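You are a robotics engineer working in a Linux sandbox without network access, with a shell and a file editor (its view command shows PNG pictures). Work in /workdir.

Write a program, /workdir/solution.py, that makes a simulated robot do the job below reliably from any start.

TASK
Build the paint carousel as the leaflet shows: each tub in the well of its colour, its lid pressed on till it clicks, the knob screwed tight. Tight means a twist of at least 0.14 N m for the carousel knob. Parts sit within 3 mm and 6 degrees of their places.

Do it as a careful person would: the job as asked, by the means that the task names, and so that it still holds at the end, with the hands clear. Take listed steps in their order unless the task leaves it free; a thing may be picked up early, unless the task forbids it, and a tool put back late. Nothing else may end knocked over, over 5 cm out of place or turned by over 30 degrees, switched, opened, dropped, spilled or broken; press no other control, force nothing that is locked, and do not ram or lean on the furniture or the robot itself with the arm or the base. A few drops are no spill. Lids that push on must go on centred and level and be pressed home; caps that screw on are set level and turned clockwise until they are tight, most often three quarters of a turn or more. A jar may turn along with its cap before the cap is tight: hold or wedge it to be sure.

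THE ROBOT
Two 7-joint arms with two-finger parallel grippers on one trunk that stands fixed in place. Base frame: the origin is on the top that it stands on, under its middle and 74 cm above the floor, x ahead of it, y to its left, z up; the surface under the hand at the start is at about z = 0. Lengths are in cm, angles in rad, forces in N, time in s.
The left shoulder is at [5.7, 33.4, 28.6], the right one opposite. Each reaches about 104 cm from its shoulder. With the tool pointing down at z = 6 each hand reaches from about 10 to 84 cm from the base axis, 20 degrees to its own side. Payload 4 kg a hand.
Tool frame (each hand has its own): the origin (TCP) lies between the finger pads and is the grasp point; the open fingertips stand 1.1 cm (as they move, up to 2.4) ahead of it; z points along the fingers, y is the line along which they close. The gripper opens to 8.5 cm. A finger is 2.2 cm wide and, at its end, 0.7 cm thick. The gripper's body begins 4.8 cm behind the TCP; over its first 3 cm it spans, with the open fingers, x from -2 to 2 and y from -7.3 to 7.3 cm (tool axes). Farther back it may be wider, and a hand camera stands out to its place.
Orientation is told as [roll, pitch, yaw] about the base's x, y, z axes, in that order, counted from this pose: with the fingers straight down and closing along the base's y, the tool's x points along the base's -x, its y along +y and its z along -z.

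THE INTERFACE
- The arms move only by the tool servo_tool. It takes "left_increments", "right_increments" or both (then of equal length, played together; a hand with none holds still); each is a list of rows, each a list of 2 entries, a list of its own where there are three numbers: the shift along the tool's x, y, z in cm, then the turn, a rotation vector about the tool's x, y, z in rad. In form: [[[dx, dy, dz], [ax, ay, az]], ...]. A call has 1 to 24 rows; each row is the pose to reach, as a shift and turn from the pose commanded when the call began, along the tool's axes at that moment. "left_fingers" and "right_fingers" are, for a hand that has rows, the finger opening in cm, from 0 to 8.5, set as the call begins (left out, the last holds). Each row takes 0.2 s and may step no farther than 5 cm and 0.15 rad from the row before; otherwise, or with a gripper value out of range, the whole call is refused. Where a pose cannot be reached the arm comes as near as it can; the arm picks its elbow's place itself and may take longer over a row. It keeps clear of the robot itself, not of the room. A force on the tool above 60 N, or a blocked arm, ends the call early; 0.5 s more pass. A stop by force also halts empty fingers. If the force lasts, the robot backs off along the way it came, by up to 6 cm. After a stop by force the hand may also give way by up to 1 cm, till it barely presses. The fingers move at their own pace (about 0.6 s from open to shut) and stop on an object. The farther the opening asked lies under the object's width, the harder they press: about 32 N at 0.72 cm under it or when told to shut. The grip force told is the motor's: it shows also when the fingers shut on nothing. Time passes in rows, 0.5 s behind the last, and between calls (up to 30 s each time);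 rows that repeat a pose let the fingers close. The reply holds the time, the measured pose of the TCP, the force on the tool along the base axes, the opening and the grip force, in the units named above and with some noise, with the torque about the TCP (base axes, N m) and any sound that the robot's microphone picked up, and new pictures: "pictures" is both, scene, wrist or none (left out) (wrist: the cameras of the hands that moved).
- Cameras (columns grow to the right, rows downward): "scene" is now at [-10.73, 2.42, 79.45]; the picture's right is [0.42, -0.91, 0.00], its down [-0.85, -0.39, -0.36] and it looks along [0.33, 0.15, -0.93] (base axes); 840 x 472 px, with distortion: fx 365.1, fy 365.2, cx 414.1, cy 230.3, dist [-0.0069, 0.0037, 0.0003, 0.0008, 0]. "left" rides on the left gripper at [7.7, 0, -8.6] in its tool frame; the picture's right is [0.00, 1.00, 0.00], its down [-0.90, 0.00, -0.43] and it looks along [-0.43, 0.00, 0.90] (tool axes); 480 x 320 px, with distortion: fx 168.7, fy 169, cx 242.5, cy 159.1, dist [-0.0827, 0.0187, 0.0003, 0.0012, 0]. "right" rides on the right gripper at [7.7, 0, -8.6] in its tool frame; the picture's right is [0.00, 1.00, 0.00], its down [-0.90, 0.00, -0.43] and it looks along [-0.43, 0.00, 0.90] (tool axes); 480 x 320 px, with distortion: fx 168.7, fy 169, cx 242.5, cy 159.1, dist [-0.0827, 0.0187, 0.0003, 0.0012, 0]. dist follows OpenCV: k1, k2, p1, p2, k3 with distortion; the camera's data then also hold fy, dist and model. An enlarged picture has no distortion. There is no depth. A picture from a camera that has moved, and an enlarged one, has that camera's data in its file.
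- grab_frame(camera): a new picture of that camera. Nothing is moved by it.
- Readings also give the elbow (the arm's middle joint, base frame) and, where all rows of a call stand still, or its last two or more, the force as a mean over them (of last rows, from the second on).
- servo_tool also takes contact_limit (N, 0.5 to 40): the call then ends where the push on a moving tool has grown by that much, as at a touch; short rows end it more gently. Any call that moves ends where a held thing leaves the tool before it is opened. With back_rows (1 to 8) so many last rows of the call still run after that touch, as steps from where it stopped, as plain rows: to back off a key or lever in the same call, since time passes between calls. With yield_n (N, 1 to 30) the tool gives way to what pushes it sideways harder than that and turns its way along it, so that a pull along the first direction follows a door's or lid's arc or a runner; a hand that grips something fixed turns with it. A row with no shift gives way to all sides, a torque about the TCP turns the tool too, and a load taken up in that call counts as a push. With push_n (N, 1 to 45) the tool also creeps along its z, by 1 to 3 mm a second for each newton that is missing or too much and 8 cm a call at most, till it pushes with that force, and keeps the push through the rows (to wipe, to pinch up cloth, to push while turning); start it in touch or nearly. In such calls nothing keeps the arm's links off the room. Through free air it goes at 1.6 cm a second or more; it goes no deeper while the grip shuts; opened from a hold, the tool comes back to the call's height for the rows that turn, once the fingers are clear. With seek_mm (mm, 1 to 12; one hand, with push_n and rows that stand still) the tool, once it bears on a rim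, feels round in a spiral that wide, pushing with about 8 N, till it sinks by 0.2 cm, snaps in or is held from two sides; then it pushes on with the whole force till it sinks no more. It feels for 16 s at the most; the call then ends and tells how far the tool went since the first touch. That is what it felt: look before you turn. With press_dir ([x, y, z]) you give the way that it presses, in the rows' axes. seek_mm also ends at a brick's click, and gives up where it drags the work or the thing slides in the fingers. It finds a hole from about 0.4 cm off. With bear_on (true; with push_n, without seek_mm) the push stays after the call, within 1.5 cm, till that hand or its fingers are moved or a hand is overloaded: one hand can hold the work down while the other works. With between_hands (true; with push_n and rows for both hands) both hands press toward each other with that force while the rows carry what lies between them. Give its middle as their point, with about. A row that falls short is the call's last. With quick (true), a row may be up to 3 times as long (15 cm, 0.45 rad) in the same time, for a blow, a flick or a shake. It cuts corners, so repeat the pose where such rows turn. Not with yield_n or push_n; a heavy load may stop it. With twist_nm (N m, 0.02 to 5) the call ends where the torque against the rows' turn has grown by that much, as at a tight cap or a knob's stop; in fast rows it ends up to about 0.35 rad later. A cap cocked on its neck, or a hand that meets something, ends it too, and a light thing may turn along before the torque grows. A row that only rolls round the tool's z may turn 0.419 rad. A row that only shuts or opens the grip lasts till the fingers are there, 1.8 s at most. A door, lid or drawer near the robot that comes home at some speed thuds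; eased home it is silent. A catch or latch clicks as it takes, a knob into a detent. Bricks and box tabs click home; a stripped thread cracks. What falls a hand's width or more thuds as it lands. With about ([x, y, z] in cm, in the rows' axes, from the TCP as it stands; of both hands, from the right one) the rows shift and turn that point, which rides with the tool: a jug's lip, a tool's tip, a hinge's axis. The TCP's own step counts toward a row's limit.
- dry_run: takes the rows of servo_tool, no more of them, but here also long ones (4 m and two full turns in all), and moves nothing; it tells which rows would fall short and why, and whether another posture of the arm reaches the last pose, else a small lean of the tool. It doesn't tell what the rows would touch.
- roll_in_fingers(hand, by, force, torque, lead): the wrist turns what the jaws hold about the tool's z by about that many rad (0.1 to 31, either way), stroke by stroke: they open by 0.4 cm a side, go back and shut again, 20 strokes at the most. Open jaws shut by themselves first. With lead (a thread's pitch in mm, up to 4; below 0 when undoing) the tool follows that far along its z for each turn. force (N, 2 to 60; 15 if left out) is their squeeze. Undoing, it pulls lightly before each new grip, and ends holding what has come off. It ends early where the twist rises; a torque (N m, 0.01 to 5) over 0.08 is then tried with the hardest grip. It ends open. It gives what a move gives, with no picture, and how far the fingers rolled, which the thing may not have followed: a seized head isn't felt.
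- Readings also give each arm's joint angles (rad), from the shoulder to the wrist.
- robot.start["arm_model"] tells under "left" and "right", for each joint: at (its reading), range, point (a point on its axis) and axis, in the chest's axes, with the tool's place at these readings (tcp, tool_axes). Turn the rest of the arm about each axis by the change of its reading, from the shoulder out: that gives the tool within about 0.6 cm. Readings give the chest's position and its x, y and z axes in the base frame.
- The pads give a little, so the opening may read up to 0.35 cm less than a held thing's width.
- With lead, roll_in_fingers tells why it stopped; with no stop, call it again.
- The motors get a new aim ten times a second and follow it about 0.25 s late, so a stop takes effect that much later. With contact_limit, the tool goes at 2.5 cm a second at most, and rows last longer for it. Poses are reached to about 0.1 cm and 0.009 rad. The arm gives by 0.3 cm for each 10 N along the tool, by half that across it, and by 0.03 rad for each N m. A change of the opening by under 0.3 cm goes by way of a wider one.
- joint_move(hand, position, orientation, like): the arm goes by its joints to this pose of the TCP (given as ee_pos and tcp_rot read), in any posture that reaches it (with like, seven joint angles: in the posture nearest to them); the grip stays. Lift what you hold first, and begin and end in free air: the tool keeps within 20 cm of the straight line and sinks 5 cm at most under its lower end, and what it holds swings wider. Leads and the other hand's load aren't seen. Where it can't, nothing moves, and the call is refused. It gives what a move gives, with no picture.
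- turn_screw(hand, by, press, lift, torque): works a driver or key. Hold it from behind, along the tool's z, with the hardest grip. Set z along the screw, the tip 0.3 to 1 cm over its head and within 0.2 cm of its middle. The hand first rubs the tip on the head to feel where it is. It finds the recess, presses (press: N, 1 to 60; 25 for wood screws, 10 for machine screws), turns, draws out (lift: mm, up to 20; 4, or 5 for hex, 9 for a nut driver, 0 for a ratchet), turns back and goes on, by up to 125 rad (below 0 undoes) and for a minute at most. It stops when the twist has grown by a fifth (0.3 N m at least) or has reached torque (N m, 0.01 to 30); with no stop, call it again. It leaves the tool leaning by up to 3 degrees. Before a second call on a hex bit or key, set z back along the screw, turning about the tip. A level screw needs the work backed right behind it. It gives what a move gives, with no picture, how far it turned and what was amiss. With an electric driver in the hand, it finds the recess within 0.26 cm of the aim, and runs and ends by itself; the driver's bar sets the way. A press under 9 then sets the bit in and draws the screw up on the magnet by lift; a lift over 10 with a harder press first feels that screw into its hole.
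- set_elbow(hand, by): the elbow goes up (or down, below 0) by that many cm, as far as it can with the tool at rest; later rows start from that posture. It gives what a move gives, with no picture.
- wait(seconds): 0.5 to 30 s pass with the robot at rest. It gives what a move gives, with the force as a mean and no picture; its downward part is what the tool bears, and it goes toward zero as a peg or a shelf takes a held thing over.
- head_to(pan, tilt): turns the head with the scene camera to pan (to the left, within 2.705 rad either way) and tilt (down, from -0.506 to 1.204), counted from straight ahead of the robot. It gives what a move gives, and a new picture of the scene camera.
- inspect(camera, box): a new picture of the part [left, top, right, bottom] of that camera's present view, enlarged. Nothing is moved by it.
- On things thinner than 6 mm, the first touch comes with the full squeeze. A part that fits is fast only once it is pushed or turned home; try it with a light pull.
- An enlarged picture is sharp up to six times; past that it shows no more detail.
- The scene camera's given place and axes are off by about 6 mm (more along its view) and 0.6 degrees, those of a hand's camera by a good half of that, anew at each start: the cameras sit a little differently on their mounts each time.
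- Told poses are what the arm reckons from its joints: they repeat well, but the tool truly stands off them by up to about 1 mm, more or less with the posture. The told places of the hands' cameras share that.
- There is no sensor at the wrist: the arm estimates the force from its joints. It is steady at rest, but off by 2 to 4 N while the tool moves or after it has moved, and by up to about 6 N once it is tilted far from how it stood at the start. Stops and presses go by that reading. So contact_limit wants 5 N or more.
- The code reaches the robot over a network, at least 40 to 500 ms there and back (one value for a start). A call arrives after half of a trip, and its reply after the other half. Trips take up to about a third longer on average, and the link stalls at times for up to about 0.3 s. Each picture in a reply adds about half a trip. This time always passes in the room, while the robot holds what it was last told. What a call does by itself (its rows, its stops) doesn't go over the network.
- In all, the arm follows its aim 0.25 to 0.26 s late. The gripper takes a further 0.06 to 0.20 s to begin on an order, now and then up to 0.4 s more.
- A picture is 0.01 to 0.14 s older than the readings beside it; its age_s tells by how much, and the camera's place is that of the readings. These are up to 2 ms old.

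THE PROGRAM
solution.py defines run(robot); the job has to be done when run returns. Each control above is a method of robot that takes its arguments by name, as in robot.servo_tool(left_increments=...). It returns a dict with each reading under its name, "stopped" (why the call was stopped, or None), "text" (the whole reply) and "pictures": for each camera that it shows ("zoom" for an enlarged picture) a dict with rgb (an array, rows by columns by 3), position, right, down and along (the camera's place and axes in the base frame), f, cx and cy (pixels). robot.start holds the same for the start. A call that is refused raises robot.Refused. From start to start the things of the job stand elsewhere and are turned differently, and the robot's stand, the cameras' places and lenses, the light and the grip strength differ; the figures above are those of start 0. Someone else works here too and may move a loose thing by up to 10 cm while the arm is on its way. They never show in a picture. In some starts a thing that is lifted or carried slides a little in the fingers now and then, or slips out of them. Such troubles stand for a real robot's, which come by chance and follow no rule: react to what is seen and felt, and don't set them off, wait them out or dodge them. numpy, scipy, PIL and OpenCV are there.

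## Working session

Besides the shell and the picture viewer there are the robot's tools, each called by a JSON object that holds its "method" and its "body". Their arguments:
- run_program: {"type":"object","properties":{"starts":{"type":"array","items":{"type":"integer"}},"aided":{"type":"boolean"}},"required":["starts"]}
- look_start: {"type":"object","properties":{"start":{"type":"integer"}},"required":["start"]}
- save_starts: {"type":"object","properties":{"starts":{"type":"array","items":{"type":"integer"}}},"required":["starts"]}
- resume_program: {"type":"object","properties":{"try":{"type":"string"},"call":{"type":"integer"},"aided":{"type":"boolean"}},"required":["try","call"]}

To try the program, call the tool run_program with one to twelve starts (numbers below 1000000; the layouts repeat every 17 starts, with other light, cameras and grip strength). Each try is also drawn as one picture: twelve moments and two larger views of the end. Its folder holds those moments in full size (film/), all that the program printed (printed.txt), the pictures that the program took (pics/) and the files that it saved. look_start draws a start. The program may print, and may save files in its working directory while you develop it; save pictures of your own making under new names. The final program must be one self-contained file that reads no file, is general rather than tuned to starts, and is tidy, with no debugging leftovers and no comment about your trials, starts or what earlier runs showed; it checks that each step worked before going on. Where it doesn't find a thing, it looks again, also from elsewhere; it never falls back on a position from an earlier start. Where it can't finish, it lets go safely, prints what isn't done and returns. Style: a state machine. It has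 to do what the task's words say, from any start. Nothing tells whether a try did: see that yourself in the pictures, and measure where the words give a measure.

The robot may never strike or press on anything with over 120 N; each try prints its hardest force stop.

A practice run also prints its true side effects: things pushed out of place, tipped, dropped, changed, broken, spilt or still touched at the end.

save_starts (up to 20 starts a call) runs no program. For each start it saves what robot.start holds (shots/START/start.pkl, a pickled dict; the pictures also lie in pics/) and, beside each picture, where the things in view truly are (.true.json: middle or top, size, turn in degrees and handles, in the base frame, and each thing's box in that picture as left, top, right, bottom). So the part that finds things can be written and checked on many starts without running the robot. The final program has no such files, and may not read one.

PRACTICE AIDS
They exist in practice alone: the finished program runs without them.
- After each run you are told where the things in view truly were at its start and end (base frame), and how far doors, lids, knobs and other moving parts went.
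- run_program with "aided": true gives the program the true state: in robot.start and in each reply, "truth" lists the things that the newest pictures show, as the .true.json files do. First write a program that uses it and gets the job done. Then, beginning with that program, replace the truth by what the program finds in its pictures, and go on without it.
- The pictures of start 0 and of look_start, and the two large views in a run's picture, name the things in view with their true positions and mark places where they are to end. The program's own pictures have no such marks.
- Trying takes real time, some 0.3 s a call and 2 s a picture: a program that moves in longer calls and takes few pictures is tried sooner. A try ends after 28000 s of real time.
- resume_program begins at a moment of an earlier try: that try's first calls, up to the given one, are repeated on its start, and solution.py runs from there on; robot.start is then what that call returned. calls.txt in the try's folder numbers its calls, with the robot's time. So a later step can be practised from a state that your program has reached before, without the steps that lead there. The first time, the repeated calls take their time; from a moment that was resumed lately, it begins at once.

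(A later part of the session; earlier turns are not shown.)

```bash
cd /workdir; cat src/20_vision.py src/30_find.py
```

```text
# ---------------------------------------------------------------- pictures

class View:
    """An undistorted picture with its camera."""

    TURN_WEIGHT = 5.0  # pixels of distance that count as much as half a radian of edge direction

    def __init__(self, rgb, f, centre, camera):
        self.rgb, self.f, self.centre, self.camera = np.clip(rgb, 0, 255).astype(np.uint8), f, centre, camera
        self.size = np.array(self.rgb.shape[1::-1])
        self.screens = []  # (shape, pose) of things that stand in the way

    def around(self, point, radius):
        """The part of the picture round a point."""
        middle, half = self.project(point), 1.15 * radius * self.scale(point) + 8
        u0, v0 = np.clip(middle - half, 0, self.size - 16).astype(int)
        u1, v1 = np.clip(middle + half, 16, self.size).astype(int)
        part = View(self.rgb[v0:v1, u0:u1], self.f, self.centre - [u0, v0], self.camera)
        part.screens = self.screens
        return part

    def project(self, points):
        local = (np.asarray(points) - self.camera.p) @ self.camera.R
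        return self.centre + self.f * local[..., :2] / np.maximum(local[..., 2:], 1e-3)

    def on_plane(self, pixels, z):
        flat = (np.asarray(pixels, float) - self.centre) / self.f
        ray = flat @ self.camera.R[:, :2].T + self.camera.axis
        return self.camera.p + ray * (z - self.camera.p[2]) / np.minimum(ray[..., 2:], -1e-3)

    def scale(self, point):
        """Pixels to the centimetre at a point."""
        return self.f / max((point - self.camera.p) @ self.camera.axis, 1.0)

    def within(self, pixels, margin=3):
        return ((pixels >= margin) & (pixels <= self.size - 1 - margin)).all(-1)

    def sample(self, image, pixels):
        u, v = np.moveaxis(np.clip(np.rint(pixels), 0, self.size - 1).astype(int), -1, 0)
        return image[v, u]

    def smooth(self, colour_space):
        return cv2.cvtColor(cv2.GaussianBlur(self.rgb.astype(np.float32) / 256, (0, 0), 1.1), colour_space)

    @cached_property
    def lab(self):
        return self.smooth(cv2.COLOR_RGB2Lab)

    @cached_property
    def hsv(self):
        return cv2.split(self.smooth(cv2.COLOR_RGB2HSV))

    @cached_property
    def edges(self):
        """Colour edges to a fraction of a pixel: their places, the angles of their normals, their weights."""
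        gx, gy = (cv2.Sobel(self.lab, cv2.CV_32F, *order, scale=1 / 8) for order in ((1, 0), (0, 1)))
        xx, yy, xy = (gx * gx).sum(2), (gy * gy).sum(2), (gx * gy).sum(2)
        strength = np.sqrt((xx + yy + np.hypot(xx - yy, 2 * xy)) / 2)
        floor = max(0.2, 2.4 * np.percentile(strength, 35))
        v, u = np.nonzero(strength > floor)
        angle = np.arctan2(2 * xy[v, u], (xx - yy)[v, u]) / 2
        nu, nv, peak = np.cos(angle), np.sin(angle), strength[v, u]
        ahead, behind, *flanks = (ndimage.map_coordinates(strength, [v + s * nv, u + s * nu], order=1, mode="nearest")
                                  for s in (1, -1, 3, -3))
        weight = np.clip(2 * (peak - 1.3 * np.minimum(*flanks)) / floor - 0.7, 0, 1)  # soft shadows get none
        ridge = (peak >= ahead) & (peak > behind) & (weight > 0.1)
        offset = (ahead - behind) / np.maximum(2 * (2 * peak - ahead - behind), 1e-6)
        return np.column_stack([u + offset * nu, v + offset * nv])[ridge], angle[ridge], weight[ridge]

    def edge_key(self, pixels, angle):
        return np.column_stack([pixels, self.TURN_WEIGHT * heading(2 * angle)[:, :2]])

    @cached_property
    def edge_tree(self):
        return cKDTree(self.edge_key(*self.edges[:2]))

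    @cached_property
    def edge_distances(self):
        """For each of eight edge directions, every pixel's distance to such an edge."""
        places, angle, weight = self.edges
        u, v = np.clip(np.rint(places), 0, self.size - 1).astype(int).T
        maps = []
        for k in range(8):
            like = (abs(wrap(2 * angle - k * np.pi / 4)) < 0.62) & (weight > 0.6)
            blank = np.ones(self.rgb.shape[:2], np.uint8)
            blank[v[like], u[like]] = 0
            maps.append(cv2.distanceTransform(blank, cv2.DIST_L2, 3))
        return np.minimum(np.stack(maps), 50)

    def outline(self, shape, pose):
        """The shape's edges that should show in this picture, in the shape's frame."""
        points, tangents = shape.edges(pose.inverse().apply(self.camera.p))
        seen = self.within(self.project(pose.apply(points)))
        for other, place in self.screens:
            back = place.inverse()
            seen &= ~other.hides((back * pose).apply(points), back.apply(self.camera.p))
        return points[seen], tangents[seen]

    def draw(self, outline, pose):
        """An outline's points in the room, their pixels and the angles of their normals in the picture."""
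        points = pose.apply(outline[0])
        pixels = self.project(points)
        along = self.project(points + 0.01 * outline[1] @ pose.R.T) - pixels
        return points, pixels, bearing(along) + np.pi / 2

    def match(self, outline, pose, tolerance):
        """Pairs each outline point with the nearest like edge. Gives the points, their misses in pixels,
        how the misses change as the points move, and how far each pair is to be trusted."""
        points, pixels, angle = self.draw(outline, pose)
        distance, nearest = self.edge_tree.query(self.edge_key(pixels, angle))
        normal = heading(angle)[:, :2]
        miss = ((pixels - self.edges[0][nearest]) * normal).sum(1)
        astray = np.maximum(distance**2 - miss**2, 0) / (2.5 + tolerance / 2)**2
        trust = self.edges[2][nearest] * np.exp(-(miss / tolerance)**2 / 2 - astray**2)
        depth = (points - self.camera.p) @ self.camera.axis
        slope = np.column_stack([self.f * normal, -(normal * (pixels - self.centre)).sum(1)]) / depth[:, None]
        return points, miss, slope @ self.camera.R.T, trust


@dataclass
class Fit:
    pose: Pose
    support: float  # the share of the expected edges that were found
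    length: float  # centimetres of expected edge in a picture
    camera_error: Pose = None

    @property
    def merit(self):
        return (self.support - 0.25) * self.length


def slide(shape, pose, view, span):
    """Shifts a pose across the picture, at its own height and by up to `span` cm, to where its edges fit best."""
    outline = view.outline(shape, pose)
    if len(outline[0]) < 12:
        return Fit(pose, 0.0, 0.0)
    _, pixels, angle = view.draw([part[::1 + len(part) // 200] for part in outline], pose)
    layer = np.rint(angle / (np.pi / 8)).astype(int) % 8
    shift, step = np.zeros(2), max(1.0, 0.1 * view.scale(pose.p))
    for step, count in ((step, int(span * view.scale(pose.p) / step) + 1), (step / 3, 3)):
        shifts = shift + step * (np.indices([2 * count + 1] * 2).reshape(2, -1).T - count)
        u, v = np.moveaxis(np.clip(np.rint(pixels + shifts[:, None]), 0, view.size - 1).astype(int), -1, 0)
        scores = (1 / (1 + (view.edge_distances[layer, v, u] / (0.7 + 0.7 * step))**2)).mean(1)
        shift = shifts[scores.argmax()]
    place = view.on_plane(view.project(pose.p) + shift, pose.p[2])
    return Fit(Pose(place, pose.R), scores.max(), len(outline[0]) * shape.step)


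def refine(shape, pose, views, spread, frame=np.eye(3), start=4.0, camera_spread=None):
    """Fits a pose to the edges of some pictures. `spread` tells how far it may be off: three shifts and
    three turns along the axes of `frame`. With `camera_spread`, the error of the camera's mount is fitted too."""
    guess, cameras, error = pose, [view.camera for view in views], np.zeros(6)
    hold = np.zeros((12, 12))
    hold[:6, :6] = np.kron(np.eye(2), frame.T) / np.array(spread)[:, None]
    hold[6:, 6:] = np.diag(1 / np.array(camera_spread or [1e-6] * 6))
    for index, tolerance in enumerate([*np.geomspace(start, 1.0, 8), 1.0, 1.0]):
        if index % 5 == 0:
            outlines = [view.outline(shape, pose) for view in views]
        strayed = np.r_[pose.p - guess.p, Rotation.from_matrix(pose.R @ guess.R.T).as_rotvec(), error]
        rows, misses, trusts = [hold], [hold @ strayed], []
        for view, outline in zip(views, outlines):
            if len(outline[0]) < 12 or len(view.edges[0]) == 0:
                continue
            points, miss, slope, trust = view.match(outline, pose, tolerance)
            weight = np.sqrt(trust * min(1, 60 / len(trust))) / (0.5 * tolerance)
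            axes, lever = view.camera.R, points - view.camera.p
            rows.append(weight[:, None] * np.hstack([slope, np.cross(points - pose.p, slope),
                                                     -slope @ axes, -np.cross(lever, slope) @ axes]))
            misses.append(weight * miss)
            trusts.append(trust)
        if not trusts:
            return Fit(pose, 0.0, 0.0, Pose())
        change = -np.linalg.lstsq(np.vstack(rows), np.concatenate(misses), rcond=None)[0]
        pose, error = Pose(pose.p + change[:3], turn(change[3:6]) @ pose.R), error + change[6:]
        camera_error = Pose(error[:3], turn(error[3:]))
        if camera_spread:
            for view, camera in zip(views, cameras):
                view.camera = camera * camera_error
    trust = np.concatenate(trusts)
    return Fit(pose, trust.mean(), len(trust) * shape.step / len(trusts), camera_error)


# ---------------------------------------------------------------- finding things

PAINTS = {  # hue and its leeway in degrees, range of saturation, range of brightness
    "red": (357, 16, 0.30, 1.0, 0.15, 1.0),
    "yellow": (53, 12, 0.42, 1.0, 0.30, 1.0),
    "green": (120, 28, 0.24, 1.0, 0.12, 1.0),
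    "blue": (221, 20, 0.28, 1.0, 0.20, 1.0),
    "purple": (280, 28, 0.20, 1.0, 0.15, 1.0),
    "slate": (150, 50, 0.08, 0.5, 0.10, 0.7),
    "black": (0, 180, 0.0, 0.27, 0.0, 0.62),
    "white": (0, 180, 0.0, 0.19, 0.40, 1.0),
    "brown": (38, 27, 0.0, 1.0, 0.0, 1.0),
    "cloth": (30, 30, 0.54, 1.0, 0.15, 1.0),
}
WOOD = np.array([1.165, 1.0, 0.75])
CELL = 0.3
GRID = np.mgrid[-3:102:CELL, -78:78:CELL, 0:1][..., 0].transpose(1, 2, 0)  # the table's plane, as far as the arms reach


def colour_gain(rgb):
    """The factors that take a camera's colour cast out, judged by the bright wood that fills its picture."""
    h, s, v = cv2.split(cv2.cvtColor(rgb.astype(np.float32), cv2.COLOR_RGB2HSV))
    wood = rgb[(abs(h - 38) < 23) & (s > 0.15) & (v > np.median(v))]
    gain = np.clip(WOOD / np.median(wood / wood[:, 1:2], 0), 0.85, 1.15) if len(wood) else np.ones(3)
    return gain / gain.min()


def painted(view, paint):
    hue, leeway, *bounds = PAINTS[paint]
    h, s, v = view.hsv
    return (((abs((h - hue + 180) % 360 - 180) <= leeway) | (s < 0.16 - 2 * bounds[0])) & (s >= bounds[0]) & (s <= bounds[1])
            & (v > bounds[2]) & (v <= bounds[3])).astype(np.float32)


def from_above(view, image, z):
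    """An image laid on the grid at height z."""
    return cv2.remap(image, np.clip(view.project(GRID + z * UP), -9, 9999).astype(np.float32), None, cv2.INTER_LINEAR)


def blurred(plan, width):
    return cv2.GaussianBlur(plan.astype(np.float32), (0, 0), width / CELL)


def edge_plan(view, z, factor=1.0):
    """Centimetres of edge to the square centimetre on the grid at height z."""
    pixels, _, weight = view.edges
    points = view.on_plane(pixels, z)
    length = (points - view.camera.p) @ view.camera.axis / view.f
    bounds = np.column_stack([GRID[0, 0, :2] - CELL / 2, GRID[-1, -1, :2] + CELL / 2])
    return np.histogram2d(*points[:, :2].T, GRID.shape[:2], bounds, weights=weight * length * factor / CELL**2)[0]


def peaks(plan, floor):
    cells = (plan > floor) & (plan == ndimage.maximum_filter(plan, 9))
    return GRID[cells][np.argsort(-plan[cells])]


def roundness(view, z):
    """High on the grid where edges of all directions crowd together."""
    def harmonic(order):
        return np.hypot(*(blurred(edge_plan(view, z, factor), 1.25) for factor in heading(order * view.edges[1]).T[:2]))

    return harmonic(0) - 0.8 * harmonic(2) - 0.5 * harmonic(4)


def credit(shape, paint, pose, view):
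    """How well a part at a pose explains a picture, in centimetres of edge. Its silhouette has to part the
    paint from something else all round, and the edges inside it have to be its own."""
    outline, scale = view.outline(shape, pose), view.scale(pose.p)
    if len(outline[0]) < 30 or len(view.edges[0]) == 0 or not view.within(view.project(pose.p), scale):
        return -99.0
    _, pixels, angle = view.draw(outline, pose)
    tolerance, sides = 0.6 + 0.025 * scale, ConvexHull(pixels).equations
    outward = pixels @ sides[:, :2].T + sides[:, 2]
    rim = outward.max(1) > -0.01 * scale
    normal = sides[outward[rim].argmax(1), :2]
    inner, outer = (pixels[rim] + sign * (1.2 + 0.08 * scale) * normal for sign in (-1, 1))
    mask = painted(view, paint)
    parted = np.minimum(norm(view.sample(view.lab, inner) - view.sample(view.lab, outer)) / 6, 1)
    parted *= view.match(outline, pose, tolerance)[3][rim] * (0.5 + 0.5 * view.sample(mask, inner))
    inner, outer = (view.sample(mask, pixels[rim] + sign * 0.22 * scale * normal) for sign in (-1, 1))
    parted = np.maximum(parted, 0.75 * inner * (1 - outer))
    closed = np.average(parted, weights=1 / (normal @ normal.T > 0.93).sum(1))
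    inside = (view.edges[0] @ sides[:, :2].T + sides[:, 2]).max(1) < -2 * tolerance
    places, angles, weights = (column[inside] for column in view.edges)
    apart = places[:, None] - pixels
    own = ((abs((apart * heading(angle)[:, :2]).sum(2)) < 1.3 * tolerance) & (norm(apart) < shape.step * scale)
           & (np.cos(2 * (angles[:, None] - angle)) > 0.7)).any(1)
    filled = view.sample(mask, np.linspace(view.project(pose.p), pixels[rim], 7)[1:5]).mean()
    return (30 * (closed - 0.5) + 70 * min(filled - 0.3, 0)
            + closed * weights[own].sum() / scale - min(0.4 * weights[~own].sum() / scale, 3))


def stances(shape):
    """The ways in which a loose part may rest, by kind: upright, leaning, lying, and upside down."""
    kinds = [(0.0, 1), (0.4, 8), (np.pi / 2, 18), (np.pi, 1), (np.pi - 0.4, 8)]
    return [turn(tilt * heading(np.arange(count) * 2 * np.pi / count))
            for tilt, count in kinds[:3 if shape in (RING, GRIP) else 5]]


def fit_loose(part, point, view, floors):
    """The best (credit, pose) of a part that shows near a point, whichever way it rests."""
    shape, near, pixel, fits = part.shape, view.around(point, 4.4), view.project(point), []
    for floor, kind in itertools.product(floors, stances(shape)):
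        place = view.on_plane(pixel, floor + shape.drop(Pose(R=kind[0])))
        guess = max((slide(shape, Pose(place, R), near, 1.7) for R in kind), key=lambda fit: fit.merit).pose
        fit = refine(shape, guess, [near], [1, 1, 0.4, 0.06, 0.06, 0.15], start=max(2, 0.14 * near.scale(point)))
        oddness = 0.8 * min(fit.pose.tilt, 1.6) + 2 * max(abs(fit.pose.p[2] - place[2]) - 0.7, 0)
        fits.append((credit(shape, part.paint, fit.pose, near) - oddness, fit))
    worth, fit = max(fits, key=lambda entry: entry[0] + 6 * entry[1].support)
    return worth, fit.pose


def likely_places(view, paint):
    """Points at which a small part of a paint may lie, the likeliest first."""
    share = blurred(from_above(view, painted(view, paint), 1.5), 0.9)
    return peaks(share**2 * np.sqrt(np.maximum(roundness(view, 1.5), 0)), 0.08) + 1.5 * UP


def find_foot(view, sway):
    seeds = peaks(blurred(from_above(view, painted(view, "slate"), 1.0), 3.5), 0.3)[:4]
    fits = []
    for seed in seeds:
        near = view.around(seed + 3 * UP, 11)
        guess = slide(FOOT, Pose(seed + FOOT.half * UP), near, 3.5)
        fits.append(refine(FOOT, guess.pose, [near], [1, 1, sway, 1e-3, 1e-3, 1e-3]))
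    return max(fits, key=lambda fit: fit.merit, default=Fit(Pose(), 0.0, 0.0))


def find_turntable(view, floor, sway):
    """Finds the five coloured wells in their order, and from them the turntable."""
    z = floor + WELL_FLOOR + WELL.height
    rim = (abs(norm(np.mgrid[-8:9, -8:9].T * CELL) - 1.85) < 0.25).astype(np.float32)
    wells = [np.sqrt(abs(cv2.filter2D(from_above(view, painted(view, colour), z - 0.3), -1, rim / rim.sum())))
             for colour in COLOURS]
    votes = []
    for R in turn(np.linspace(0, 2 * np.pi, 90, endpoint=False)[:, None] * UP):
        shifts = np.rint(-(WELL_PLACES @ R.T)[:, :2] / CELL).astype(int)
        plan = sum(np.roll(well, shift, (0, 1)) for well, shift in zip(wells, shifts))
        votes.append((plan.max(), Pose(GRID.reshape(-1, 3)[plan.argmax()] + (floor + TURNTABLE.half) * UP, R)))
    guess = max(votes, key=lambda vote: vote[0])[1]
    near = view.around(guess.p, 10)
    return refine(TURNTABLE, slide(TURNTABLE, guess, near, 1.0).pose, [near], [1, 1, 10 * sway, sway, sway, 0.1],
                  start=0.25 * near.scale(guess.p))


def find_leaflet(view):
    """Columns that fill the leaflet's stand: a white A3 sheet that leans back."""
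    def sheet(across, up):
        return np.stack(np.broadcast_arrays(0.454 * up, across, 0.891 * up), -1).reshape(-1, 3)

    def border(out):
        across, up = np.linspace(-21 - out, 21 + out, 9), np.linspace(-out, 29.7 + out, 7)
        return np.vstack([sheet(across, up[[0, -1], None]), sheet(across[[0, -1], None], up)])

    def whiteness(points, blur):
        pixels = view.project(points)
        return (view.within(pixels) * (view.sample(blur, pixels) - 0.5)).mean(-1)

    white, best = painted(view, "white"), (0, np.array([50.0, 0, 0]), 0.0)
    for step, count, turns in ((3.0, 20, np.arange(42) * 0.15), (1.0, 4, np.arange(-3, 4) * 0.05), (0.3, 4, np.arange(-4, 5) * 0.01)):
        blur = cv2.blur(white, (int(step * view.scale(best[1])) + 1,) * 2)
        places = best[1] + step * np.mgrid[-count:count + 1, -count:count + 1, 0:1].reshape(3, -1).T
        tries = []
        for yaw in best[2] + turns:
            inner, middle, outer = (whiteness(places[:, None] + border(out) @ turn(yaw * UP).T, blur)
                                    for out in (-step - 0.2, -9, step + 0.2))
            score = inner + middle / 2 - outer
            tries.append((score.max(), places[score.argmax()], yaw))
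        best = max(tries, key=lambda entry: entry[0])
    points = Pose(best[1], turn(best[2] * UP)).apply(sheet(np.linspace(-20.4, 20.4, 28), np.arange(1.5, 42, 3.0)[:, None]))
    return np.column_stack([points[:, :2], np.full(len(points), 0.9), np.minimum(points[:, 2], 27)])


def find_heaps(view):
    """Columns under all that may be part of a heap of cloth."""
    cloth = cv2.morphologyEx(painted(view, "cloth"), cv2.MORPH_CLOSE, np.ones((5, 5)))
    layers = np.cumprod([from_above(view, cloth, z) > 0.5 for z in range(1, 13)], 0)
    inside = ndimage.distance_transform_edt(ndimage.binary_opening(layers[0], iterations=int(2.7 / CELL))) * CELL
    tops = np.minimum(layers.sum(0), 2 + 2 * inside)[::5, ::5]
    cells = inside[::5, ::5] > 0.4
    return np.column_stack([GRID[::5, ::5][cells][:, :2], np.full(cells.sum(), 1.0), tops[cells]])
```

```bash
cd /workdir; cat src/35_world.py src/40_robot.py
```

```text
# ---------------------------------------------------------------- what is where

@dataclass(eq=False)
class Part:
    name: str
    shape: Shape
    paint: str
    width: float  # where the fingers take it,
    grab: float  # which is this far above its bottom
    floor: float  # the height of its bottom in the finished carousel
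    after: "Part" = None  # what has to be in place before it
    pose: Pose = None
    fast: bool = False  # screwed tight or clicked on
    done: bool = False
    failures: int = 0
    blamed: list = field(default_factory=list)  # the arm at work in each failure
    blanks: list = field(default_factory=list)  # where it seemed to be and was not
    tried: list = field(default_factory=list)  # the grasps that failed

    @property
    def due(self):
        return self.after is None or self.after.done

    @property
    def stands(self):
        return self.pose.tilt < 0.8

    @property
    def socket(self):
        """The shape that the part goes on or into, and how far over its seat the part first meets it."""
        return {TUB: (WELL, WELL.height), LID: (TUB, 0.5)}.get(self.shape, (STUD, FOOT.height - self.floor))

    def balls(self):
        """The part as balls (x, y, z, radius) in its own frame."""
        if self.shape is TURNTABLE:
            return np.array([(*point[:2], -0.9, 0.9) for point in 7.5 * heading(np.arange(36) * np.pi / 18)]
                            + [(0, 0, 0, 1.8)])
        rim = (self.shape.radius - 0.4) * heading(np.arange(8) * np.pi / 4)
        return np.array([(x, y, end * (self.shape.half - 0.45), 0.5) for x, y, _ in rim for end in (-1, 1)])

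    def columns(self):
        """The part as upright columns (x, y, radius, top)."""
        shape, (x, y, z) = self.shape, self.pose.p
        if shape is TURNTABLE:
            return [(x, y, shape.radius, z), (x, y, self.width / 2, z + shape.half)]
        radius = shape.radius + 0.25 * shape.half * np.sin(self.pose.tilt)
        return [(x, y, radius, z + shape.drop(self.pose))]


class World:
    def __init__(self, body):
        self.ring = Part("bearing ring", RING, "brown", 3.4, 0.5, 1.8)
        self.turntable = Part("turntable", TURNTABLE, "white", 3.25, 2.75, 2.9, self.ring)
        self.grip = Part("carrying grip", GRIP, "brown", 2.4, 2.2, 6.5, self.turntable)
        self.knob = Part("knob", KNOB, "black", 3.2, 0.65, 10.25, self.grip)
        self.tubs = [Part(f"{colour} tub", TUB, colour, 3.2, 2.4, 3.7, self.knob) for colour in COLOURS]
        self.lids = [Part(f"{tub.paint} lid", LID, tub.paint, 3.5, 0.5, 7.0, tub) for tub in self.tubs]
        self.parts = [self.ring, self.turntable, self.grip, self.knob, *self.tubs, *self.lids]
        self.body = self.fixtures = np.array(body, float)  # as columns: the robot's stand, and all that is no part
        self.post = None  # the point of the table under the post
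        self.spots = np.zeros((0, 3))  # flat places to set a part down (x, y, radius)

    def columns(self, *left_out):
        columns = [column for part in self.parts if part.pose and part not in left_out for column in part.columns()]
        if self.post is not None:
            columns += [(*self.post[:2], radius, top) for radius, top in FOOT_STEPS]
        return np.vstack([self.fixtures, *columns])

    def seat(self, part):
        """Where a part's middle is to end."""
        place = self.post
        if part.paint in COLOURS:
            place = self.turntable.pose.apply(WELL_PLACES[COLOURS.index(part.paint)])
        return np.r_[place[:2], part.floor + part.shape.half]

    def seated(self, part):
        """Whether a part sits where it belongs; the knob may still be high on its thread."""
        if part.pose is None or not part.due:
            return False
        off = part.pose.p - self.seat(part)
        return norm(off[:2]) < 0.45 and -0.35 < off[2] < (0.9 if part is self.knob else 0.35) and part.pose.tilt < 0.1

    def in_the_way(self, part):
        """Whether a part lies where the turntable would hit it or shut it in."""
        return (not self.turntable.done and part not in (self.ring, self.turntable) and part.pose is not None
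                and norm((part.pose.p - self.post)[:2]) < TURNTABLE.radius + (3.2 if part.stands else 6))

    def covered(self, point, view):
        """Whether a known thing stands at a point or before it."""
        ray = view.on_plane(view.project(point), 0.8) + np.arange(0, 40, 0.5)[:, None] * unit(view.camera.p - point)
        columns = self.columns()
        return clearance(np.column_stack([ray, np.full(len(ray), 0.2)]), columns[columns[:, 2] < 3]) < 0

    def floors(self, point):
        """The heights on which a part that shows at a point may rest."""
        if self.turntable.pose and norm((point - self.turntable.pose.p)[:2]) < 11:
            return 0.45, self.turntable.pose.p[2] - 0.6
        return (1.1,) if norm((point - self.post)[:2]) < FOOT.radius else (0.45,)

    def locate(self, view):
        """Finds the carousel, as far as it is built, in a picture. Gives whether it shows."""
        table = self.turntable
        fit = find_turntable(view, table.floor, 0.015) if table.done else find_foot(view, 0.05)
        if fit.support < 0.27 or fit.length < 15:
            return False
        self.post = fit.pose.p * [1, 1, 0]
        for part in self.parts:
            if part.done:
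                part.pose = Pose(self.seat(part), fit.pose.R)
        return True

    def scan(self, view, sought=None):
        """Gives poses to the missing parts that show in a picture. For the sought one a hint is enough."""
        if self.turntable.pose is None:
            fit = find_turntable(view, 0.45, 0.05)
            self.turntable.pose = fit.pose if fit.support > 0.33 else None
        missing = [part for part in self.parts if part.pose is None]
        for paint in (*COLOURS, "black", "brown"):
            parts = [part for part in missing if part.paint == paint]
            places = (point for point in likely_places(view, paint) if not self.covered(point, view)) if parts else ()
            sightings = [(*fit_loose(part, point, view, self.floors(point)), part)
                         for point in itertools.islice(places, 18) for part in parts]
            for worth, pose, part in sorted(sightings, key=lambda sighting: -sighting[0]):
                doubts = [part is not sought, len(self.floors(pose.p)) > 1, *(norm(pose.p - at) < 2.5 for at in part.blanks)]
                if part.pose is None and worth > 1 + 4.5 * sum(doubts) and not self.covered(pose.p, view):
                    part.pose = pose

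    def note_fixtures(self, view):
        self.fixtures = np.vstack([self.body, find_leaflet(view), find_heaps(view)])

    def note_spots(self, view):
        corners = np.vstack([self.post + 6 * heading(np.arange(6.0)), *(part.pose.p for part in self.parts if part.pose)])
        sides = ConvexHull(corners[:, :2]).equations
        among = (GRID[..., :2] @ sides[:, :2].T + sides[:, 2]).max(-1) < 4
        wood = from_above(view, painted(view, "brown") * (1 - painted(view, "black")), 0.5) > 0.5
        lab = from_above(view, view.lab, 0.5)
        room = ndimage.distance_transform_edt(wood & (norm(lab - blurred(lab, 0.5)) < 2.2)) * CELL
        self.spots = np.dstack([GRID[..., :2], room])[::3, ::3][(among & (room > 2.4))[::3, ::3]]


# ---------------------------------------------------------------- the robot

class Trouble(Exception):
    """A step did not go as planned."""


MISHAPS = (Trouble, QhullError, ValueError, cv2.error)  # a picture that can't be worked out is trouble too


class Link:
    """Calls the robot, and keeps its newest readings and the sounds it has heard."""

    def __init__(self, robot):
        self.robot, self.readings, self.sounds = robot, dict(robot.start), []

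    def call(self, control, **arguments):
        try:
            reply = getattr(self.robot, control)(**arguments)
        except self.robot.Refused as refusal:
            raise Trouble(f"{control} was refused: {refusal}") from None
        self.readings.update(reply)
        if "heard" in reply:
            self.sounds.append(str(reply["heard"]))
        return reply

    def heard(self, *words):
        return any(word in sound for word in words for sound in self.sounds)


class Camera:
    """Takes enlarged pictures. `error` leads from the camera's told pose to its true one."""

    def __init__(self, link, name):
        self.link, self.name, self.error = link, name, Pose()
        self.lens = link.call("grab_frame", camera=name)["pictures"][name]
        self.size, self.gain = np.array(self.lens["rgb"].shape[1::-1]), colour_gain(self.lens["rgb"])

    @staticmethod
    def told(picture):
        axes = np.column_stack([picture[name] for name in ("right", "down", "along")])
        return Pose(np.array(picture["position"], float), Rotation.from_matrix(axes).as_matrix())

    def pixel(self, local):
        """Where points of the camera's frame show in its whole picture."""
        flat = local[..., :2] / np.maximum(local[..., 2:], 1.0)
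        square = np.minimum((flat**2).sum(-1, keepdims=True), 3.0)
        k1, k2 = self.lens.get("dist", (0, 0))[:2]
        return [self.lens["cx"], self.lens["cy"]] + self.lens["f"] * flat * (1 + k1 * square + k2 * square**2)

    def enlarge(self, middle, times):
        half = self.size / (2 * np.clip(times, 1, 6))
        middle = np.clip(middle, half, self.size - half)
        box = np.rint(np.r_[middle - half, middle + half]).astype(int).tolist()
        picture = self.link.call("inspect", camera=self.name, box=box)["pictures"]["zoom"]
        centre = np.array([picture["cx"], picture["cy"]]) - 0.5
        return View(picture["rgb"] * self.gain, picture["f"], centre, self.told(picture) * self.error)

    def panorama(self, low, high, times):
        """One large picture of the box from `low` to `high`, put together from enlarged ones."""
        low, high, tile = np.maximum(low, 0), np.minimum(high, self.size), self.size / times
        counts = np.ceil((high - low) / (0.96 * tile)).astype(int)
        middles = itertools.product(*map(np.linspace, low + tile / 2, high - tile / 2, counts))
        tiles = [self.enlarge(np.array(middle), times) for middle in middles]
        f = self.lens["f"] * times
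        centre = np.max([view.centre * f / view.f for view in tiles], 0)
        size = (centre + np.max([(view.size - view.centre) * f / view.f for view in tiles], 0)).astype(int)
        total = np.zeros((*size[::-1], 4), np.float32)
        for view in tiles:
            k = f / view.f
            fade = np.outer(*(np.minimum(np.bartlett(n + 2)[1:-1], 0.1) for n in view.size[::-1]))[..., None]
            layers = (np.dstack([view.rgb, np.ones_like(fade)]) * fade).astype(np.float32)
            total += cv2.warpAffine(layers, np.column_stack([k * np.eye(2), centre - k * view.centre]), tuple(size))
        return View(total[..., :3] / np.maximum(total[..., 3:], 1e-9), f, centre, tiles[0].camera)


DOWN = np.diag([-1.0, 1.0, -1.0])  # the tool's axes at roll, pitch and yaw 0
PAD_HALF = 1.1
PALM = 4.8
WRIST = 30.95
WRIST_REACH = (26.0, 72.3)
UNSEEN = (0, 0, 200, 4.0)  # a column for the small parts that may stand anywhere


def attitude(angles):
    return Rotation.from_euler("xyz", angles).as_matrix() @ DOWN


def angles_of(pose):
    return Rotation.from_matrix(pose.R @ DOWN).as_euler("xyz")


def fingertip(opening):
    """How far the fingertips stand ahead of the tool's origin."""
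    return 2.45 - 5.7 + np.sqrt(5.7**2 - (opening / 2 - 0.55)**2)


def hand_balls(opening, closed=None):
    """The hand as balls (x, y, z, radius) in its own frame, with fingers that may move to `closed`."""
    balls = [(0, 0, -PALM - 2.3, 2.3), (0, 0, -11.5, 4.6), (0, 0, -16, 5.5), (0, 0, -22, 5.5), (0, 0, -29, 5.5),
             (8.0, 0, -9.8, 2.9), (5.5, 0, -13, 2.5)]
    for width, side in itertools.product({opening, opening if closed is None else closed}, (-1, 1)):
        tip, pad = fingertip(width), width / 2
        balls += [(x, side * (pad + 0.37), tip - 0.4, 0.42) for x in (-0.72, 0, 0.72)]
        balls += [(x, side * (pad + 0.75), tip - back, 0.78) for x in (-0.4, 0.4) for back in (1.3, 2.4, 3.5)]
        balls += [(0, side * (pad + 1.6), tip - 5.3, 1.7), (0, side * (width / 4 + 3.1), -PALM - 1.6, 2.2)]
    return np.array(balls, float)


def carried(balls, pose):
    return np.column_stack([pose.apply(balls[:, :3]), balls[:, 3]])


def clearance(balls, columns):
    """The least gap between balls and upright columns (x, y, radius, top)."""
    beside = cdist(balls[:, :2], columns[:, :2]) - columns[:, 2]
    above = balls[:, 2:3] - columns[:, 3]
    gaps = np.hypot(np.maximum(beside, 0), np.maximum(above, 0)) + np.minimum(np.maximum(beside, above), 0)
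    return (gaps - balls[:, 3:]).min(initial=50.0)


def lift_over(balls, columns, margin):
    """How far balls have to rise to pass over the columns."""
    near = cdist(balls[:, :2], columns[:, :2]) < columns[:, 2] + balls[:, 3:] + margin
    return (columns[:, 3] + margin + balls[:, 3:] - balls[:, 2:3])[near].max(initial=0.0)


def line(a, b, step=4.0, swing_step=0.13):
    """Poses from a (left out) straight to b."""
    spin = Rotation.from_matrix(b.R @ a.R.T).as_rotvec()
    count = int(np.ceil(max(norm(b.p - a.p) / step, norm(spin) / swing_step, 1)))
    return [Pose(a.p + t * (b.p - a.p), turn(t * spin) @ a.R) for t in np.arange(1, count + 1) / count]


class Arm:
    def __init__(self, link, name):
        self.link, self.name = link, name
        model = link.readings["arm_model"][name]
        points = np.array(model["point"] + [model["tcp"]]) + link.readings["chest position"]
        self.root, self.bones, self.axes = points[0], np.diff(points, axis=0), unit(np.array(model["axis"]))
        self.zero, self.limits, self.tool_axes = np.array(model["at"]), np.array(model["range"]), model["tool_axes"]
        self.shoulder = np.r_[points[0, :2], points[1, 2]]
        aside = 0.96 * np.sign(self.shoulder[1])
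        self.rest = Pose(self.shoulder + 30 * heading(aside) + 12 * UP, attitude([0, 0, aside + np.pi]))
        self.rest_joints = [aside * self.axes[0, 2], 0, 0, 1.55, 0, 1.6, 0]
        self.camera = Camera(link, name)
        self.mount = self.pose.inverse() * Camera.told(self.camera.lens)
        self.gripping = None  # the width of what the fingers hold

    def reading(self, name):
        return np.float64(self.link.readings[f"{self.name}_{name}"])

    @property
    def pose(self):
        return Pose(self.reading("ee_pos"), attitude(self.reading("tcp_rot")))

    @property
    def resting(self):
        return norm(self.pose.p - self.rest.p) < 2

    # ---- looking

    def look(self, point, radius):
        """A picture that spans `radius` round a point."""
        local = (self.pose * self.mount * self.camera.error).inverse().apply(point)
        times = self.camera.size[1] * max(local[2], 1.0) / (2 * radius * self.camera.lens["f"])
        return self.camera.enlarge(self.camera.pixel(local), times)

    def tool_in(self, view):
        """Where the tool stood when a picture was taken."""
        return view.camera * (self.mount * self.camera.error).inverse()

    # ---- planning

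    def strain(self, pose):
        """How far a pose puts the wrist outside its reach; below zero inside it."""
        distance = norm(pose.p - WRIST * pose.axis - self.shoulder)
        return max(WRIST_REACH[0] - distance, distance - WRIST_REACH[1])

    def skeleton(self, joints):
        """The joints' places (the tool's last) and axes, and the tool's axes."""
        turns = turn(self.axes * (joints - self.zero)[:, None])
        frame, points, axes = np.eye(3), [self.root], []
        for axis, rotation, bone in zip(self.axes, turns, self.bones):
            axes.append(frame @ axis)
            frame = frame @ rotation
            points.append(points[-1] + frame @ bone)
        return np.array(points), np.array(axes), frame @ np.transpose(self.tool_axes)

    def can_follow(self, path, columns):
        """Whether the servo, which moves the joints as little as it can, gets along a path in the clear."""
        joints = self.reading("joint angles")
        low, high = np.minimum(self.limits[:, 0] + 0.04, joints - 0.02), np.maximum(self.limits[:, 1] - 0.04, joints + 0.02)
        for pose in path:
            for _ in range(3):
                points, axes, frame = self.skeleton(joints)
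                miss = np.r_[(pose.p - points[7]) / 100, np.cross(frame.T, pose.R.T).sum(0) / 2]
                slopes = np.hstack([np.cross(axes, points[7] - points[:7]) / 100, axes])
                joints = joints + slopes @ np.linalg.solve(slopes.T @ slopes + 1e-5 * np.eye(6), miss)
            forearm = np.column_stack([np.linspace(points[3], points[5], 6), np.full(6, 6.0)])
            if norm(miss) > 0.005 or (joints < low).any() or (joints > high).any() \
                    or forearm[:, 2].min() < 12 or clearance(forearm, columns[columns[:, 3] < 30]) < 0.5:
                return False
        return True

    def route(self, goal, balls, columns, long_way):
        """Poses from here to the goal, round the shoulder and over all that stands between."""
        start, first = self.pose, angles_of(self.pose)
        change = wrap(angles_of(goal) - first)
        change[2] -= long_way * np.copysign(2 * np.pi, change[2])
        ends = np.array([start.p, goal.p]) - self.shoulder
        sweep = wrap(bearing(ends[1]) - bearing(ends[0]))
        t = np.linspace(0, 1, 2 + int(max(norm(goal.p - start.p) / 3, norm(change) / 0.125)))
        chord = ends[0] + t[:, None] * (ends[1] - ends[0])
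        radius = np.maximum(norm(chord[:, :2]), min(30, *norm(ends[:, :2])))
        places = self.shoulder + radius[:, None] * heading(bearing(ends[0]) + t * sweep) + chord * UP
        poses = [Pose(p, R) for p, R in zip(places, attitude(first + t[:, None] * change))]
        low = np.vstack([columns[columns[:, 3] < 30], UNSEEN])
        lifts = np.array([lift_over(carried(balls, pose), low, 1.6) for pose in poses])
        floor = ndimage.maximum_filter1d(np.where(lifts > 0, places[:, 2] + lifts, 0), 3)
        floor = np.maximum(floor, places[:, 2])
        arch = np.minimum(np.maximum.accumulate(floor), np.maximum.accumulate(floor[::-1])[::-1])
        corners = [start] + [pose.moved((z - pose.p[2]) * UP) for pose, z in zip(poses, arch)] + [goal]
        return [pose for a, b in zip(corners, corners[1:]) if norm(a.p - b.p) + abs(a.R - b.R).max() > 1e-6
                for pose in line(a, b, 4.5, 0.14)] or [goal]

    def plan(self, goals, balls, columns):
        """A route to the first goal after which the others can be reached in straight lines, or None."""
        onward = [pose for a, b in zip(goals, goals[1:]) for pose in line(a, b)]
        for long_way in (False, True):
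            route = self.route(goals[0], balls, columns, long_way)
            swept = np.vstack([carried(balls, pose) for pose in route[1:] + goals[:1]])
            if clearance(swept, columns[columns[:, 3] >= 30]) > -0.1 and self.can_follow(route + onward, columns):
                return route
        return None

    def admits(self, route, onward):
        """Whether the robot's own check, which knows its body, passes a route and the poses after it."""
        picks = np.unique(np.linspace(0, len(route) - 1, 24 - len(onward)).round().astype(int))
        try:
            reply = self.link.call("dry_run", **{f"{self.name}_increments": self.rows([route[k] for k in picks] + onward)})
        except Trouble:
            return False
        return "fall short" not in reply["text"]

    # ---- moving

    def rows(self, path):
        back = self.pose.inverse()
        return [[(back * pose).p.tolist(), Rotation.from_matrix((back * pose).R).as_rotvec().tolist()] for pose in path]

    def servo(self, path, fingers=None, **options):
        """Follows a path. Gives False where a limit set in `options` ended it early."""
        if fingers is not None:
            options[f"{self.name}_fingers"] = float(fingers)
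        path = list(path)
        while path:
            path = line(self.pose, path[0], 4.9, 0.148) + path[1:]
            stopped = self.link.call("servo_tool", **{f"{self.name}_increments": self.rows(path[:24])}, **options)["stopped"]
            path = path[24:]
            if self.gripping and ("left the tool" in (stopped or "") or self.reading("opening") < self.gripping - 0.6):
                self.gripping = None
                raise Trouble("it left the fingers")
            if stopped and "asked" not in stopped:
                raise Trouble(stopped)
            if stopped:
                return False
        return True

    def move(self, goal, step=3.0, **options):
        return self.servo(line(self.pose, goal, step), **options)

    def travel(self, route, fingers=None):
        self.servo(route, fingers)
        if norm(self.pose.p - route[-1].p) > 0.4:
            self.move(route[-1])
        if norm(self.pose.p - route[-1].p) > 0.6 or abs(self.pose.R - route[-1].R).max() > 0.05:
            raise Trouble(f"the {self.name} arm fell short")

    def set_fingers(self, opening):
        self.gripping = None
        self.servo([self.pose] * 2, opening)

    def grip(self, width):
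        self.set_fingers(width - 1.0)
        if abs(self.reading("opening") - width + 0.1) < 0.4:
            self.gripping = width
        return self.gripping is not None

    def park(self, columns):
        """Takes the empty hand up over all things, and the arm aside into its plainest posture."""
        if self.resting:
            return
        away = (self.pose.p - self.shoulder) * [1, 1, 0]
        high = Pose(self.shoulder + np.clip(norm(away), 24, 52) * unit(away) + 9 * UP, attitude(angles_of(self.pose) * UP))
        self.servo(self.route(high, hand_balls(self.reading("opening")), columns, False))
        self.link.call("joint_move", hand=self.name, position=self.rest.p.tolist(),
                       orientation=angles_of(self.rest).tolist(), like=[float(q) for q in self.rest_joints])
```

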